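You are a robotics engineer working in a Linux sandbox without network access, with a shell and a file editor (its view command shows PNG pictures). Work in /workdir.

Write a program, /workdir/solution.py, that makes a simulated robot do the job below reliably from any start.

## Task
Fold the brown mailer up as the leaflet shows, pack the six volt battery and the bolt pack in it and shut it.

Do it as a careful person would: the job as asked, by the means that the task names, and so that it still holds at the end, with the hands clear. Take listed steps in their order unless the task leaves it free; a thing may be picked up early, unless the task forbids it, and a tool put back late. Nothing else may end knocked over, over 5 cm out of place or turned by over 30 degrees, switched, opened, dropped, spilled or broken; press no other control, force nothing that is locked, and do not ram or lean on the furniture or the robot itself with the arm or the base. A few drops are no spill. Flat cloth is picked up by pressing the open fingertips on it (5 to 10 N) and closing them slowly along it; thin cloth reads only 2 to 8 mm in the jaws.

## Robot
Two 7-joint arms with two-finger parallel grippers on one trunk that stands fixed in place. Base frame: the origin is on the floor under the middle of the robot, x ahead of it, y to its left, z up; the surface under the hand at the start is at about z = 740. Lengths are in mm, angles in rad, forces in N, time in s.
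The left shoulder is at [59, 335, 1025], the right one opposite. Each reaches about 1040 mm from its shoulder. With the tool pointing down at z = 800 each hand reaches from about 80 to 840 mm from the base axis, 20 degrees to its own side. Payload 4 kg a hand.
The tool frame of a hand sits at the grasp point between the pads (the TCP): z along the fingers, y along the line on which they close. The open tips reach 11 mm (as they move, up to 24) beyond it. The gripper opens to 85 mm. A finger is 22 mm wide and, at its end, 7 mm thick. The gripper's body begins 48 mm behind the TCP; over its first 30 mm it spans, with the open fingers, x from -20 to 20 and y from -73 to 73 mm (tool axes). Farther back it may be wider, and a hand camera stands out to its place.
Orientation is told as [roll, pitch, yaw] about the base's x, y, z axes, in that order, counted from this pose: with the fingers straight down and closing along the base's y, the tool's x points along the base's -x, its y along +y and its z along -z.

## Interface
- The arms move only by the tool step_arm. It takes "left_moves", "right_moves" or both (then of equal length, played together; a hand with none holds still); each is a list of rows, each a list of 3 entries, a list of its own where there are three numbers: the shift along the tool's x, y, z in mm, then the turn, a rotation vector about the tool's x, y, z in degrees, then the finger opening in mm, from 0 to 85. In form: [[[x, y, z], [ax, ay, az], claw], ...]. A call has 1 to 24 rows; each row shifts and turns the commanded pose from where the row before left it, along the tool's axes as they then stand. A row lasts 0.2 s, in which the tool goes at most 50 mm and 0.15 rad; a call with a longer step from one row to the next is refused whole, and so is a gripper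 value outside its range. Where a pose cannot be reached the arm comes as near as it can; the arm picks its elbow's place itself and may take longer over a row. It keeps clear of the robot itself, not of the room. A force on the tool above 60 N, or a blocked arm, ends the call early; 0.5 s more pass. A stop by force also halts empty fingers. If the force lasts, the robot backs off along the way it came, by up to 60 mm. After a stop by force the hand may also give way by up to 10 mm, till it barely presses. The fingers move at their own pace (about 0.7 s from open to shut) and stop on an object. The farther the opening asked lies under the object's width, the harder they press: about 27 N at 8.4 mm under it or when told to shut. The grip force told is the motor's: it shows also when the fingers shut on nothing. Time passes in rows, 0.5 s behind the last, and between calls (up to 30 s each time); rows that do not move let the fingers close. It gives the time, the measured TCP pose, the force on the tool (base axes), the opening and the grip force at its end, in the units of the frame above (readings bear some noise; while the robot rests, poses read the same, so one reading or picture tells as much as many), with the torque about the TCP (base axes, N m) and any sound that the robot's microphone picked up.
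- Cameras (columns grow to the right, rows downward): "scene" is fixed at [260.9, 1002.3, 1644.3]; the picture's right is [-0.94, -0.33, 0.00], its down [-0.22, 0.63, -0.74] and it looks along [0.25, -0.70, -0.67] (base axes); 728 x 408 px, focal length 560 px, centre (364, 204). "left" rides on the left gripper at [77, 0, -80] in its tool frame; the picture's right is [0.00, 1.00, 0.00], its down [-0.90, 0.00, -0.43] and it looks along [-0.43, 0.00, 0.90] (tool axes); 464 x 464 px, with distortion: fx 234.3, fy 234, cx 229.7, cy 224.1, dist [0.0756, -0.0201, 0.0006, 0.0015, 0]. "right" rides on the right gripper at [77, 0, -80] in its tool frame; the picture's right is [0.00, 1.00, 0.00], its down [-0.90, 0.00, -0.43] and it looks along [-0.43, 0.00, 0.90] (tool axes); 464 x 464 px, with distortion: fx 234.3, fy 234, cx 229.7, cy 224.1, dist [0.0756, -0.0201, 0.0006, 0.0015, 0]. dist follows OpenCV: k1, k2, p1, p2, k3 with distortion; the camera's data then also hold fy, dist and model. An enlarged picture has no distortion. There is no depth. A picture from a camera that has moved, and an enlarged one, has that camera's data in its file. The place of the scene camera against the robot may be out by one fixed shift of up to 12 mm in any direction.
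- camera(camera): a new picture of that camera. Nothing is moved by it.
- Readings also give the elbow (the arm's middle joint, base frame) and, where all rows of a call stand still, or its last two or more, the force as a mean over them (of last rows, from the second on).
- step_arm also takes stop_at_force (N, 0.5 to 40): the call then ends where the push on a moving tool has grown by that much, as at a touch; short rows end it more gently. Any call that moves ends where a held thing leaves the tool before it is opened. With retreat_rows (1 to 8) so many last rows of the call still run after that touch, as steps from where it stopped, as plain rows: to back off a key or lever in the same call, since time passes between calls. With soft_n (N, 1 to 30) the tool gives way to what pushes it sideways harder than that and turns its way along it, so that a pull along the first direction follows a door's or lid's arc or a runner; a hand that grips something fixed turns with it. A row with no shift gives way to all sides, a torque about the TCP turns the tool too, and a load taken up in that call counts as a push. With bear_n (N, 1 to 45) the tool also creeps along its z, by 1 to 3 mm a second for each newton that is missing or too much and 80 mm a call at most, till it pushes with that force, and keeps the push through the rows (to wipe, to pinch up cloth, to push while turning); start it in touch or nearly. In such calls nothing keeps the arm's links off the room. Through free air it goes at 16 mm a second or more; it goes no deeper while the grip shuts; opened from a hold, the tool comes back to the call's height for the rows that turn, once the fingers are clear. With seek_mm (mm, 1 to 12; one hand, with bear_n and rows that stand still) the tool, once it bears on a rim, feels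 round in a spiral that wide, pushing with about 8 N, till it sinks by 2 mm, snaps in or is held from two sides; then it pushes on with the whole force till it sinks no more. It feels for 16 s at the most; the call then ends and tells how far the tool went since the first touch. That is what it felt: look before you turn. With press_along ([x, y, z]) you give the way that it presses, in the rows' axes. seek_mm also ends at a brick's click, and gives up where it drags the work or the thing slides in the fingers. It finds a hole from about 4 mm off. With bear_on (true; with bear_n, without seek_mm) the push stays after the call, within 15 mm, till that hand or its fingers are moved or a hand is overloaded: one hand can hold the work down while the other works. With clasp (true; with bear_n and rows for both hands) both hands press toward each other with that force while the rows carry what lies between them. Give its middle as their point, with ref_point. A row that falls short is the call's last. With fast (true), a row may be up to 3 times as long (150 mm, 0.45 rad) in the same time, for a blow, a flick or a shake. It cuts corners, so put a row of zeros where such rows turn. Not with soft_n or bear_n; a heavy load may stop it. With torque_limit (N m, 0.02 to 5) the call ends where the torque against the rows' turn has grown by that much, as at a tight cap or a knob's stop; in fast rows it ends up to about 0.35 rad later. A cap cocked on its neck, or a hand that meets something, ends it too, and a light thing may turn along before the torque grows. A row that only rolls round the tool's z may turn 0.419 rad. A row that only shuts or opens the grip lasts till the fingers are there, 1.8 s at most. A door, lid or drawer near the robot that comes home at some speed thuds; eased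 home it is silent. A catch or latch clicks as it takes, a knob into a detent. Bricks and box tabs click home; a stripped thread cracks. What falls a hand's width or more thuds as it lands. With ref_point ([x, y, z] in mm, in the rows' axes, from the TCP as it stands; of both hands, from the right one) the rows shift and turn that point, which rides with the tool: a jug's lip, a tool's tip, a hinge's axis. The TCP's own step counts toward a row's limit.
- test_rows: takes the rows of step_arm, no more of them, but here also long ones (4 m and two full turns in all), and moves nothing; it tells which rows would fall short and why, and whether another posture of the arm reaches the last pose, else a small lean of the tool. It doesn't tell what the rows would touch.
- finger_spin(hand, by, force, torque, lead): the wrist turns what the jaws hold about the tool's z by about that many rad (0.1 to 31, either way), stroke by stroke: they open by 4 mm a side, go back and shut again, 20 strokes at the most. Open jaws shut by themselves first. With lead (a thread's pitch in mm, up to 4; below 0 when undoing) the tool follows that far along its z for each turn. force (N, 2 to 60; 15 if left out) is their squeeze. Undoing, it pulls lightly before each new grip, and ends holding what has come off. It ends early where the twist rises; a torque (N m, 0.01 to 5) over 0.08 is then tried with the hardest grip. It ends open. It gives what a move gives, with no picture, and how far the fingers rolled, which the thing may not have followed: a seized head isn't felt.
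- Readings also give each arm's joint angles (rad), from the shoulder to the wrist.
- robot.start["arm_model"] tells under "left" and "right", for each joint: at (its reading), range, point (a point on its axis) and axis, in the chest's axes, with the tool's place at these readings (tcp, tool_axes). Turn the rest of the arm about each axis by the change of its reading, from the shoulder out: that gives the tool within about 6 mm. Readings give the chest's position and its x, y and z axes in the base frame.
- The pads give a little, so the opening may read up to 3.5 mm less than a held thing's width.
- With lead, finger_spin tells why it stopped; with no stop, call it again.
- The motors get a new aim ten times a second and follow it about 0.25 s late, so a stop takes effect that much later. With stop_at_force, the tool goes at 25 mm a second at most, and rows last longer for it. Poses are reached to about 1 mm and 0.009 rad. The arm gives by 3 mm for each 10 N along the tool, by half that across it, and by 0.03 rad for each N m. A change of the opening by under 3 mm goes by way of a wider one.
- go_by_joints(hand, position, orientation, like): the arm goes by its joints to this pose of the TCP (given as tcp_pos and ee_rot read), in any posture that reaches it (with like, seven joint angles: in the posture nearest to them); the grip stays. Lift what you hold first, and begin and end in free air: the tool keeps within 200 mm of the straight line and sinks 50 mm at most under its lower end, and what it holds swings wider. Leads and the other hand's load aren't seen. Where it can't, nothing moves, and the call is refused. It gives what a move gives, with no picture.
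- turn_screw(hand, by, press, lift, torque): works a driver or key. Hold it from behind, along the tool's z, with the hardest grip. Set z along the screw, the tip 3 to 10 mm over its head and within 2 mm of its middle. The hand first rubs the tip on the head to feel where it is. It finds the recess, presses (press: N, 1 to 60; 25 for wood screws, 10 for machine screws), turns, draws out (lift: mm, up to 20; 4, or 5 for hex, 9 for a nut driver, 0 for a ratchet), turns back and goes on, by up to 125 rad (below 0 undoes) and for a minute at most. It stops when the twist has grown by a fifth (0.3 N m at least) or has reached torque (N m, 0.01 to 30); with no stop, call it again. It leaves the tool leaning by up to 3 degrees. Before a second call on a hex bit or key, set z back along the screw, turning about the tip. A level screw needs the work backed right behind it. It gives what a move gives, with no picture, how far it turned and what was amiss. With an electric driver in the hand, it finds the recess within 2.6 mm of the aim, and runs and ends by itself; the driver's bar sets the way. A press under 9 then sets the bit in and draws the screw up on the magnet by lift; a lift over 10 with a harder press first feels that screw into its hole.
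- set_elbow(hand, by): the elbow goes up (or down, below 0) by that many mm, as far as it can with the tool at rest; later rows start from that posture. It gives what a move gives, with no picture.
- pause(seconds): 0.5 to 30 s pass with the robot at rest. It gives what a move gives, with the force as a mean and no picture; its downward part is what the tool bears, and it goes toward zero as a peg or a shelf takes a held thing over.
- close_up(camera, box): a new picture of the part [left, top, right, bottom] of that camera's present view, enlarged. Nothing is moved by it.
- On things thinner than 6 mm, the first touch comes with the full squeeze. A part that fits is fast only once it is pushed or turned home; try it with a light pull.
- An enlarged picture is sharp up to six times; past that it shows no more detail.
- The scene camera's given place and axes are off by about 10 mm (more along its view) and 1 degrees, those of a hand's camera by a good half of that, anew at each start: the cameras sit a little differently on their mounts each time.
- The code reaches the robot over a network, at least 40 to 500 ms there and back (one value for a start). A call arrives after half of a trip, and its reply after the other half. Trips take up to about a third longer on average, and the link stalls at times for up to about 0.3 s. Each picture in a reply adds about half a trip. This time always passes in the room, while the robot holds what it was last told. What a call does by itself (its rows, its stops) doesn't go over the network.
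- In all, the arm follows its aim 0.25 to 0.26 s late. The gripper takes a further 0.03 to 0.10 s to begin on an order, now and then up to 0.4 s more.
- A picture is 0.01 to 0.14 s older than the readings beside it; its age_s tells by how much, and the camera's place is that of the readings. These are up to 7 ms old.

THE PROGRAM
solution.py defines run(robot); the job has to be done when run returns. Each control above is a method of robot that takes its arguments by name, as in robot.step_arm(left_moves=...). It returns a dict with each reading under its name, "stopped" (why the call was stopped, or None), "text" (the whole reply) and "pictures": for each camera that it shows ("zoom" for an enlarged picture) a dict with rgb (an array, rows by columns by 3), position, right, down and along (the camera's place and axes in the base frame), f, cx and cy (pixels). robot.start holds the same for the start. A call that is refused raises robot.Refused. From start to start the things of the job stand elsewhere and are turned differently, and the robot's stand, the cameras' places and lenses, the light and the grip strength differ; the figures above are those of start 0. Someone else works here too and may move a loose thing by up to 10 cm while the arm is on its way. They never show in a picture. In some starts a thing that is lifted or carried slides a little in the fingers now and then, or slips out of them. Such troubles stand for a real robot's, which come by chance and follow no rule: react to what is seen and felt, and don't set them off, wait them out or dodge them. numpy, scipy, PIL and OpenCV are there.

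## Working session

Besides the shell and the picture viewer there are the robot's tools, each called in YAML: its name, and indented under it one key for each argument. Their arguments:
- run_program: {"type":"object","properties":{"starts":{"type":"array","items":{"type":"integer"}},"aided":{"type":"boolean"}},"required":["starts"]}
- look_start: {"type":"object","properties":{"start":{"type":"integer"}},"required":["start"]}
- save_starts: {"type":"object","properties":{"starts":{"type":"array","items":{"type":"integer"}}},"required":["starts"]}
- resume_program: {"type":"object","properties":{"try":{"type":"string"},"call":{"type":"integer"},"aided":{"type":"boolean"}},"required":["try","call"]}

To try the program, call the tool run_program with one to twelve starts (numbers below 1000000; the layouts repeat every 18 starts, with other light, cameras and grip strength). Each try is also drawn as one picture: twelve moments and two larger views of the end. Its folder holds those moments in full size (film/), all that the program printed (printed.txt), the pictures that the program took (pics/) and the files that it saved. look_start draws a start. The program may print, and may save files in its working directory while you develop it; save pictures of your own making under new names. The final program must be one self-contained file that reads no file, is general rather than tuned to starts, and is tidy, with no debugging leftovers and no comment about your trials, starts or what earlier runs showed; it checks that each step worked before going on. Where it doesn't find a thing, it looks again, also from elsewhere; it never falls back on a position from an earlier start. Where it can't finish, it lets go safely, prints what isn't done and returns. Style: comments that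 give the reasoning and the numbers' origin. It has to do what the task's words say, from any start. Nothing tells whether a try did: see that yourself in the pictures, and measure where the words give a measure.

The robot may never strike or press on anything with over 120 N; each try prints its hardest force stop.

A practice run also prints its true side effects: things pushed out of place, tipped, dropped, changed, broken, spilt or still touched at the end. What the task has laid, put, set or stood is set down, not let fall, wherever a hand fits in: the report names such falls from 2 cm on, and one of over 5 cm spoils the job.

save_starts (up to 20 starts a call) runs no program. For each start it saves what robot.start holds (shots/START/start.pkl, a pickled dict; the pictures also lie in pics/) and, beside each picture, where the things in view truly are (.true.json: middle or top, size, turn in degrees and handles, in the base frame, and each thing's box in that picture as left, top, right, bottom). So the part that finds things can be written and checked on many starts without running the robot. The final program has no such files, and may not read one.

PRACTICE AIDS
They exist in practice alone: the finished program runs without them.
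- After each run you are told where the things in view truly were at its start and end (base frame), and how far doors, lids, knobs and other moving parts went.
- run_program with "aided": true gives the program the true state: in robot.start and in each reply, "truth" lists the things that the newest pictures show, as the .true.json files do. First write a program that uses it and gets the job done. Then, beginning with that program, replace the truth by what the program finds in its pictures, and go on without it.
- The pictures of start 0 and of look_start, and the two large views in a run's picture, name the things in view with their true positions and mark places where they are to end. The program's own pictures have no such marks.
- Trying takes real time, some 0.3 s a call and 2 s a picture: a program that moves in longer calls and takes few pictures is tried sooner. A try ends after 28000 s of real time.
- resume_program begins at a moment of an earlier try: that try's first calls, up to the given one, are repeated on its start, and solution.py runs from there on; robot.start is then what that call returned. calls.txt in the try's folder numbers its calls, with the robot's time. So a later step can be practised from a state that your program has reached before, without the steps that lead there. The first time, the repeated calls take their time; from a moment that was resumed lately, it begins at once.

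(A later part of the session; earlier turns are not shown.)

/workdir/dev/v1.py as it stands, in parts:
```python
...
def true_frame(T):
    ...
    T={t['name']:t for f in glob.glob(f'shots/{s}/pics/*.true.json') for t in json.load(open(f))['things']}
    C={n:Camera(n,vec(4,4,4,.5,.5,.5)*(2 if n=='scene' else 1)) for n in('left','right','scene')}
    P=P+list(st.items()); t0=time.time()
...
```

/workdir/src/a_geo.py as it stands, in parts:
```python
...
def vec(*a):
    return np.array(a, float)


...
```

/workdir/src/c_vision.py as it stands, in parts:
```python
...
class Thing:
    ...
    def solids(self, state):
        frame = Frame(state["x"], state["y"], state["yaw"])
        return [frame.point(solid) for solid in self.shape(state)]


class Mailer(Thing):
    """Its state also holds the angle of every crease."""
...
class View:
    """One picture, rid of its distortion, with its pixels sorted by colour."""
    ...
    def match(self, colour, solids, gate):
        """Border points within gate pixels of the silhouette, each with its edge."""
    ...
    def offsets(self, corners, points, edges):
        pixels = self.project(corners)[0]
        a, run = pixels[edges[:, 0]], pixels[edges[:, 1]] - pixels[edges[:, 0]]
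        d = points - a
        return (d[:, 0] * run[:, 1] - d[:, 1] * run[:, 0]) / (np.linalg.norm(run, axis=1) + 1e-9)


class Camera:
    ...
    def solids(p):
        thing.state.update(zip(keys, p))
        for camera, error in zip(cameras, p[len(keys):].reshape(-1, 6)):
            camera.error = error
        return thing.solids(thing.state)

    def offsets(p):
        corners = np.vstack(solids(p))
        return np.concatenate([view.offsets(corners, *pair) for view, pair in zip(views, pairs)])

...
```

View /workdir/tmp/a.png

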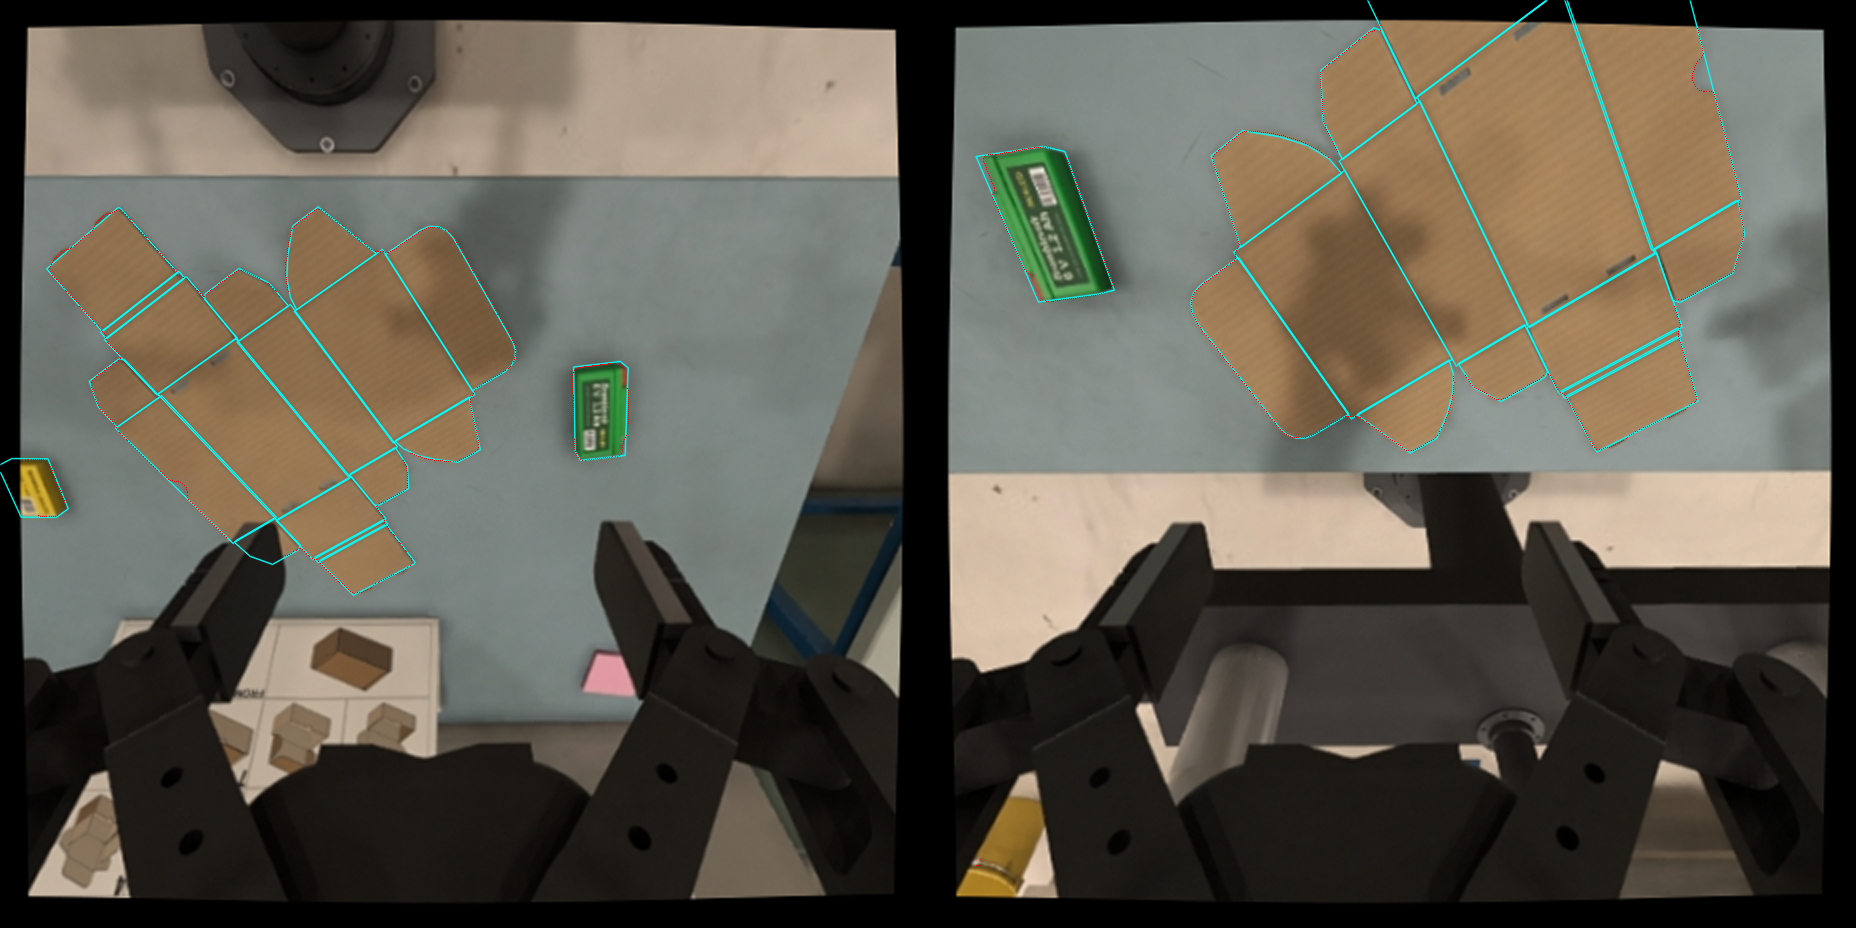

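```bash
cd /workdir; sed -i 's/vec(4,4,4,.5,.5,.5)/vec(8,8,8,.6,.6,.6)/' dev/v1.py; python3 dev/v1.py | grep -v '^    [sb]'; cat > tmp/t.py <<'E'
import sys; sys.path.insert(0,'dev')
from v1 import *
for s in (0,5,7,16):
    st,P=pickle.load(open(f'runs/033_start{s}/views.pkl','rb'))
    T={t['name']:t for f in glob.glob(f'shots/{s}/pics/*.true.json') for t in json.load(open(f))['things']}
    tr=true_frame(T); print(s,[ (n,p['f'],p['cx'],p['cy']) for n,p in st.items()])
    for n,p in P+list(st.items()):
        c=Camera(n,vec(30,30,30,2,2,2)); v=View(c,p); m=Mailer(); m.state.update(zip(('x','y','yaw'),tr))
        fit(m,[v],{'x':1e-3},[c]); pr=v.match('card',m.solids(m.state),2.5); r=v.offsets(np.vstack(m.solids(m.state)),*pr)
        print('  ',n,c.error,len(r),'%.2f %.2f'%(r.mean(),r.std()))
E
python3 tmp/t.py
```

```text
0 [580.03  47.33  31.86] [ -8.03 -11.33  -1.86] [ 0.19 -0.79  0.08] [0.44 0.1  0.01] [0.21 0.19 0.07] misfit 0.001 t 0.3 0.8 0.4
    left [  3.85   3.23 -11.95   0.17   0.44   0.21] [-0.06  0.03]
    right [1.25 1.14 3.74 0.47 0.01 0.34] [-0.11  0.02]
4 [511.42 -86.49 103.91] [-3.42 -5.51 -3.91] [ 3.8  -1.42 -0.73] [-1.51  0.29 -0.02] [0.52 0.44 0.09] misfit 0.000 t 0.2 0.5 0.4
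    left [  2.42  -7.   -11.26  -0.04   0.34   0.17] [-0.08  0.03]
    right [ 0.36  1.48  1.32  0.28 -0.28 -0.21] [-0.08 -0.  ]
5 [347.03   8.76 -78.27] [ 0.97 11.24 -1.73] [0.35 2.66 0.24] [-0.9   1.66  0.11] [0.16 0.2  0.04] misfit 0.000 t 0.2 0.5 0.4
    left [ 0.98 -1.41 -7.49 -0.57  0.1  -0.35] [-0.07  0.04]
    right [-0.29 -4.79  2.19  0.03  0.13  0.04] [-0.09  0.01]
7 [475.02 137.05  48.86] [ 0.98 -5.05  1.14] [-1.18  0.59  0.45] [-0.29 -0.67  0.07] [0.19 0.17 0.09] misfit 0.000 t 0.2 0.5 0.4
    left [-0.51  5.33 -9.9  -0.37 -0.01  0.56] [-0.07 -0.  ]
    right [-0.44 -2.24 -7.25 -0.12 -0.15  0.1 ] [-0.09 -0.01]
16 [630.88  -3.45  59.21] [-10.88  -8.55   0.79] [-0.2  -2.72  0.18] [-0.54 -0.11 -0.07] [0.2  0.23 0.06] misfit 0.000 t 0.2 0.5 0.4
    left [  5.27   2.62 -10.57  -0.04   0.33   0.1 ] [-0.06  0.05]
    right [-2.21  1.36 -4.38 -0.75  0.05  0.45] [-0.07  0.03]
0 [('scene', 560.5, 364.0, 204.0), ('right', 234.3, 229.7, 224.1), ('left', 234.3, 229.7, 224.1)]
   left [  5.8    0.11 -11.01  -0.06   0.2    0.08] 637 -0.06 0.41
   right [-0.47  0.9   4.04  0.54  0.15  0.41] 469 -0.01 0.42
   scene [-4.96 11.32  0.55 -0.89 -0.59  0.39] 588 -0.10 0.39
   left [  2.9    4.05 -11.52   0.23   0.56   0.25] 691 0.01 0.38
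   right [ 0.95 -1.47  4.63  0.06  0.    0.37] 391 -0.01 0.39
   scene [-3.77 10.78  0.28 -0.92 -0.64  0.39] 568 -0.10 0.40
   right [-0.94  0.4   5.41  0.58  0.37  0.56] 604 0.04 0.61
   left [  5.29   1.41 -10.88   0.04   0.21   0.11] 690 -0.06 0.40
5 [('scene', 560.5, 364.0, 204.0), ('right', 234.3, 229.7, 224.1), ('left', 234.3, 229.7, 224.1)]
   left [ 2.36 -1.28 -6.44 -0.63 -0.24 -0.49] 536 0.04 0.43
   right [-2.94 -3.92  2.07  0.07  0.1   0.13] 529 -0.01 0.40
   scene [-6.48 15.27  7.28  0.24 -0.47  0.27] 529 -0.01 0.35
   left [-0.55 -1.19 -7.16 -0.38  0.42 -0.13] 878 -0.08 0.39
   right [ 2.22 -5.55  1.56 -0.02  0.08  0.15] 788 -0.05 0.40
   scene [-5.6  14.43  6.78  0.19 -0.51  0.32] 637 -0.01 0.32
   right [-3.13 -3.03  2.97  0.25  0.22  0.23] 503 0.03 0.51
   left [ 0.24 -2.25 -6.6  -0.81 -0.04 -0.39] 558 0.09 0.50
7 [('scene', 560.5, 364.0, 204.0), ('right', 234.3, 229.7, 224.1), ('left', 234.3, 229.7, 224.1)]
   left [  0.96   3.84 -10.12  -0.57  -0.1    0.59] 732 -0.00 0.41
   right [-2.36 -1.66 -6.87 -0.    0.03  0.24] 300 -0.03 0.48
   scene [-2.64  7.04  2.23  0.28  0.45  0.41] 580 -0.01 0.35
   left [ -1.83   6.06 -10.13  -0.26   0.06   0.65] 710 0.03 0.50
   right [-0.21 -3.28 -6.41 -0.19 -0.32  0.06] 349 -0.03 0.37
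   scene [-2.87  6.01  1.89  0.23  0.46  0.39] 569 -0.01 0.35
   right [ 1.68 -2.25 -7.48 -0.17 -0.28  0.07] 577 0.04 0.44
   left [ 1.52  4.54 -9.37 -0.53 -0.22  0.55] 689 0.04 0.38
16 [('scene', 560.5, 364.0, 204.0), ('right', 234.3, 229.7, 224.1), ('left', 234.3, 229.7, 224.1)]
   left [  5.43   1.32 -10.14  -0.19   0.3    0.04] 594 -0.08 0.35
   right [-0.85 -0.02 -5.24 -1.   -0.12  0.37] 507 -0.03 0.37
   scene [-3.7   8.72  7.04  0.67 -0.83 -0.47] 707 -0.00 0.44
   left [ 3.96  1.99 -9.95 -0.06  0.57  0.1 ] 496 0.03 0.44
   right [-0.73  2.6  -2.71 -0.39 -0.16  0.28] 470 0.03 0.46
   scene [-4.37  9.11  7.05  0.7  -0.79 -0.51] 656 -0.01 0.45
   right [-0.59  1.02 -4.65 -0.93 -0.09  0.34] 611 0.05 0.48
   left [ 5.44  2.12 -9.55 -0.08  0.23 -0.02] 543 -0.05 0.40
```

```bash
cd /workdir; cat runs/033_start4/calls.txt | cut -c1-250; cat runs/033_start4/printed.txt | head; head -c 600 runs/032_start14/calls.txt; tail -5 runs/032_start14/calls.txt | cut -c1-200; cat runs/032_start14/printed.txt | head -30
```

```text
1 2.0 s step_arm
2 2.2 s camera
3 2.7 s camera
4 3.1 s camera
5 5.4 s step_arm
6 5.7 s camera
7 6.1 s camera
8 6.6 s close_up
/workdir/runs/033_start4 True
[([454.6, 237.6, 1102.0], [0.005, 0.002, 0.785]), ([454.8, -240.7, 1104.0], [0.004, -0.005, -0.694])]
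(464, 464, 3) 478.0
1 3.4 s step_arm
2 5.6 s step_arm
3 7.8 s step_arm
4 9.3 s step_arm
5 10.5 s step_arm
6 14.9 s step_arm
7 16.7 s step_arm
8 17.7 s step_arm
9 18.9 s step_arm
10 23.3 s step_arm
11 24.4 s step_arm
12 29.8 s step_arm
13 36.4 s pause
14 38.6 s step_arm
15 38.9 s step_arm
16 39.1 s camera
17 42.9 s step_arm
18 44.7 s step_arm
19 45.9 s step_arm
20 48.8 s step_arm
21 50.2 s step_arm
22 51.5 s step_arm
23 53.2 s step_arm
24 56.6 s step_arm
25 56.6 s camera
26 57.7 s step_arm
27 60.0 s step_arm
28 60.1 s camera
29 61.0 s step_arm
30 61.8 s step_arm
31 62.8 s step_arm
32 63.6 s step_arm
33 64.6 s step270 487.6 s step_arm
271 488.6 s step_arm
272 488.7 s camera
273 499.4 s pause
274 499.5 s close_up
B=86 F=84 liw=96 llw=96 lid=58 rlw=92 tuck=77 [486.0, -4.0, 741.0] y-87.0 t0  M(486.0,-4.2,-87.3)
B=87 F=84 liw=96 llw=96 lid=55 rlw=92 tuck=84 [482.0, -3.0, 741.0] y-91.0 t0  [3.1 0.  1.9] [-2.7  0.2  1.4]
50 103 B=87 F=84 liw=96 llw=96 lid=54 rlw=92 tuck=99 [482.0, -3.0, 741.0] y-91.0 t0  [-2.8  2.2  1.6] [ 3.1 -0.7  2.2] 55.5
STOP stopped in row 1 (left hand): the held thing left the tool; the commanded pose is now the 
50 110 B=88 F=84 liw=96 llw=92 lid=53 rlw=92 tuck=110 [481.0, -4.0, 741.0] y-91.0 t0  [-3.4  1.1  3.2] [ 1.1 -0.9  0.6] 50.9
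50 116 B=88 F=84 liw=96 llw=92 lid=53 rlw=92 tuck=116 [481.0, -4.0, 741.0] y-91.0 t0  [-3.   1.5  1.4] [ 1.2 -0.7 -0.4] 47.1
55 116 B=88 F=84 liw=96 llw=92 lid=57 rlw=92 tuck=116 [481.0, -4.0, 741.0] y-91.0 t0  [-3.4 -0.2  1.2] [ 2.9  0.5 -0.7] 47.1
60 116 B=88 F=84 liw=96 llw=92 lid=60 rlw=92 tuck=117 [482.0, -4.0, 741.0] y-91.0 t0  [-1.8 -0.7  1.6] [2.6 0.  0.5] 47.1
65 114 B=88 F=84 liw=96 llw=92 lid=63 rlw=92 tuck=116 [482.0, -4.0, 741.0] y-91.0 t0  [1.5 1.1 2.7] [ 0.6 -0.1  0.6] 49.8
70 110 B=88 F=84 liw=96 llw=92 lid=68 rlw=92 tuck=113 [482.0, -4.0, 741.0] y-91.0 t0  [0.6 0.  2.5] [-0.2  0.1 -1.2] 52.3
70 B=89 F=84 liw=96 llw=92 lid=62 riw=90 rlw=92 tuck=98 [470.0, -4.0, 741.0] y-90.0 t0  [ 1.4 -0.2  4.6]
77 B=89 F=84 liw=96 llw=92 lid=70 riw=90 rlw=92 tuck=98 [464.0, -5.0, 741.0] y-90.0 t0  [1.6 0.7 2.9]
84 B=90 F=84 liw=96 llw=92 lid=81 riw=90 rlw=92 tuck=95 [464.0, -5.0, 741.0] y-90.0 t0  [2.3 0.7 1. ]
90 B=90 F=84 liw=96 llw=92 lid=88 riw=90 rlw=92 tuck=90 [464.0, -5.0, 741.0] y-90.0 t0  [-0.5  1.   4.7]
B=90 F=84 liw=96 llw=92 lid=93 riw=90 rlw=92 tuck=86 [464.0, -5.0, 741.0] y-90.0 t0  [1.1 1.9 7.3]
B=90 F=84 liw=96 llw=92 lid=93 riw=90 rlw=92 tuck=87 [464.0, -5.0, 741.0] y-90.0 t0 
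B=90 F=84 liw=96 llw=92 lid=93 riw=90 rlw=92 tuck=87 [464.0, -5.0, 741.0] y-90.0 t0 
B=90 F=84 liw=96 llw=92 lid=93 riw=90 rlw=92 tuck=87 [464.0, -5.0, 741.0] y-90.0 t0 
```

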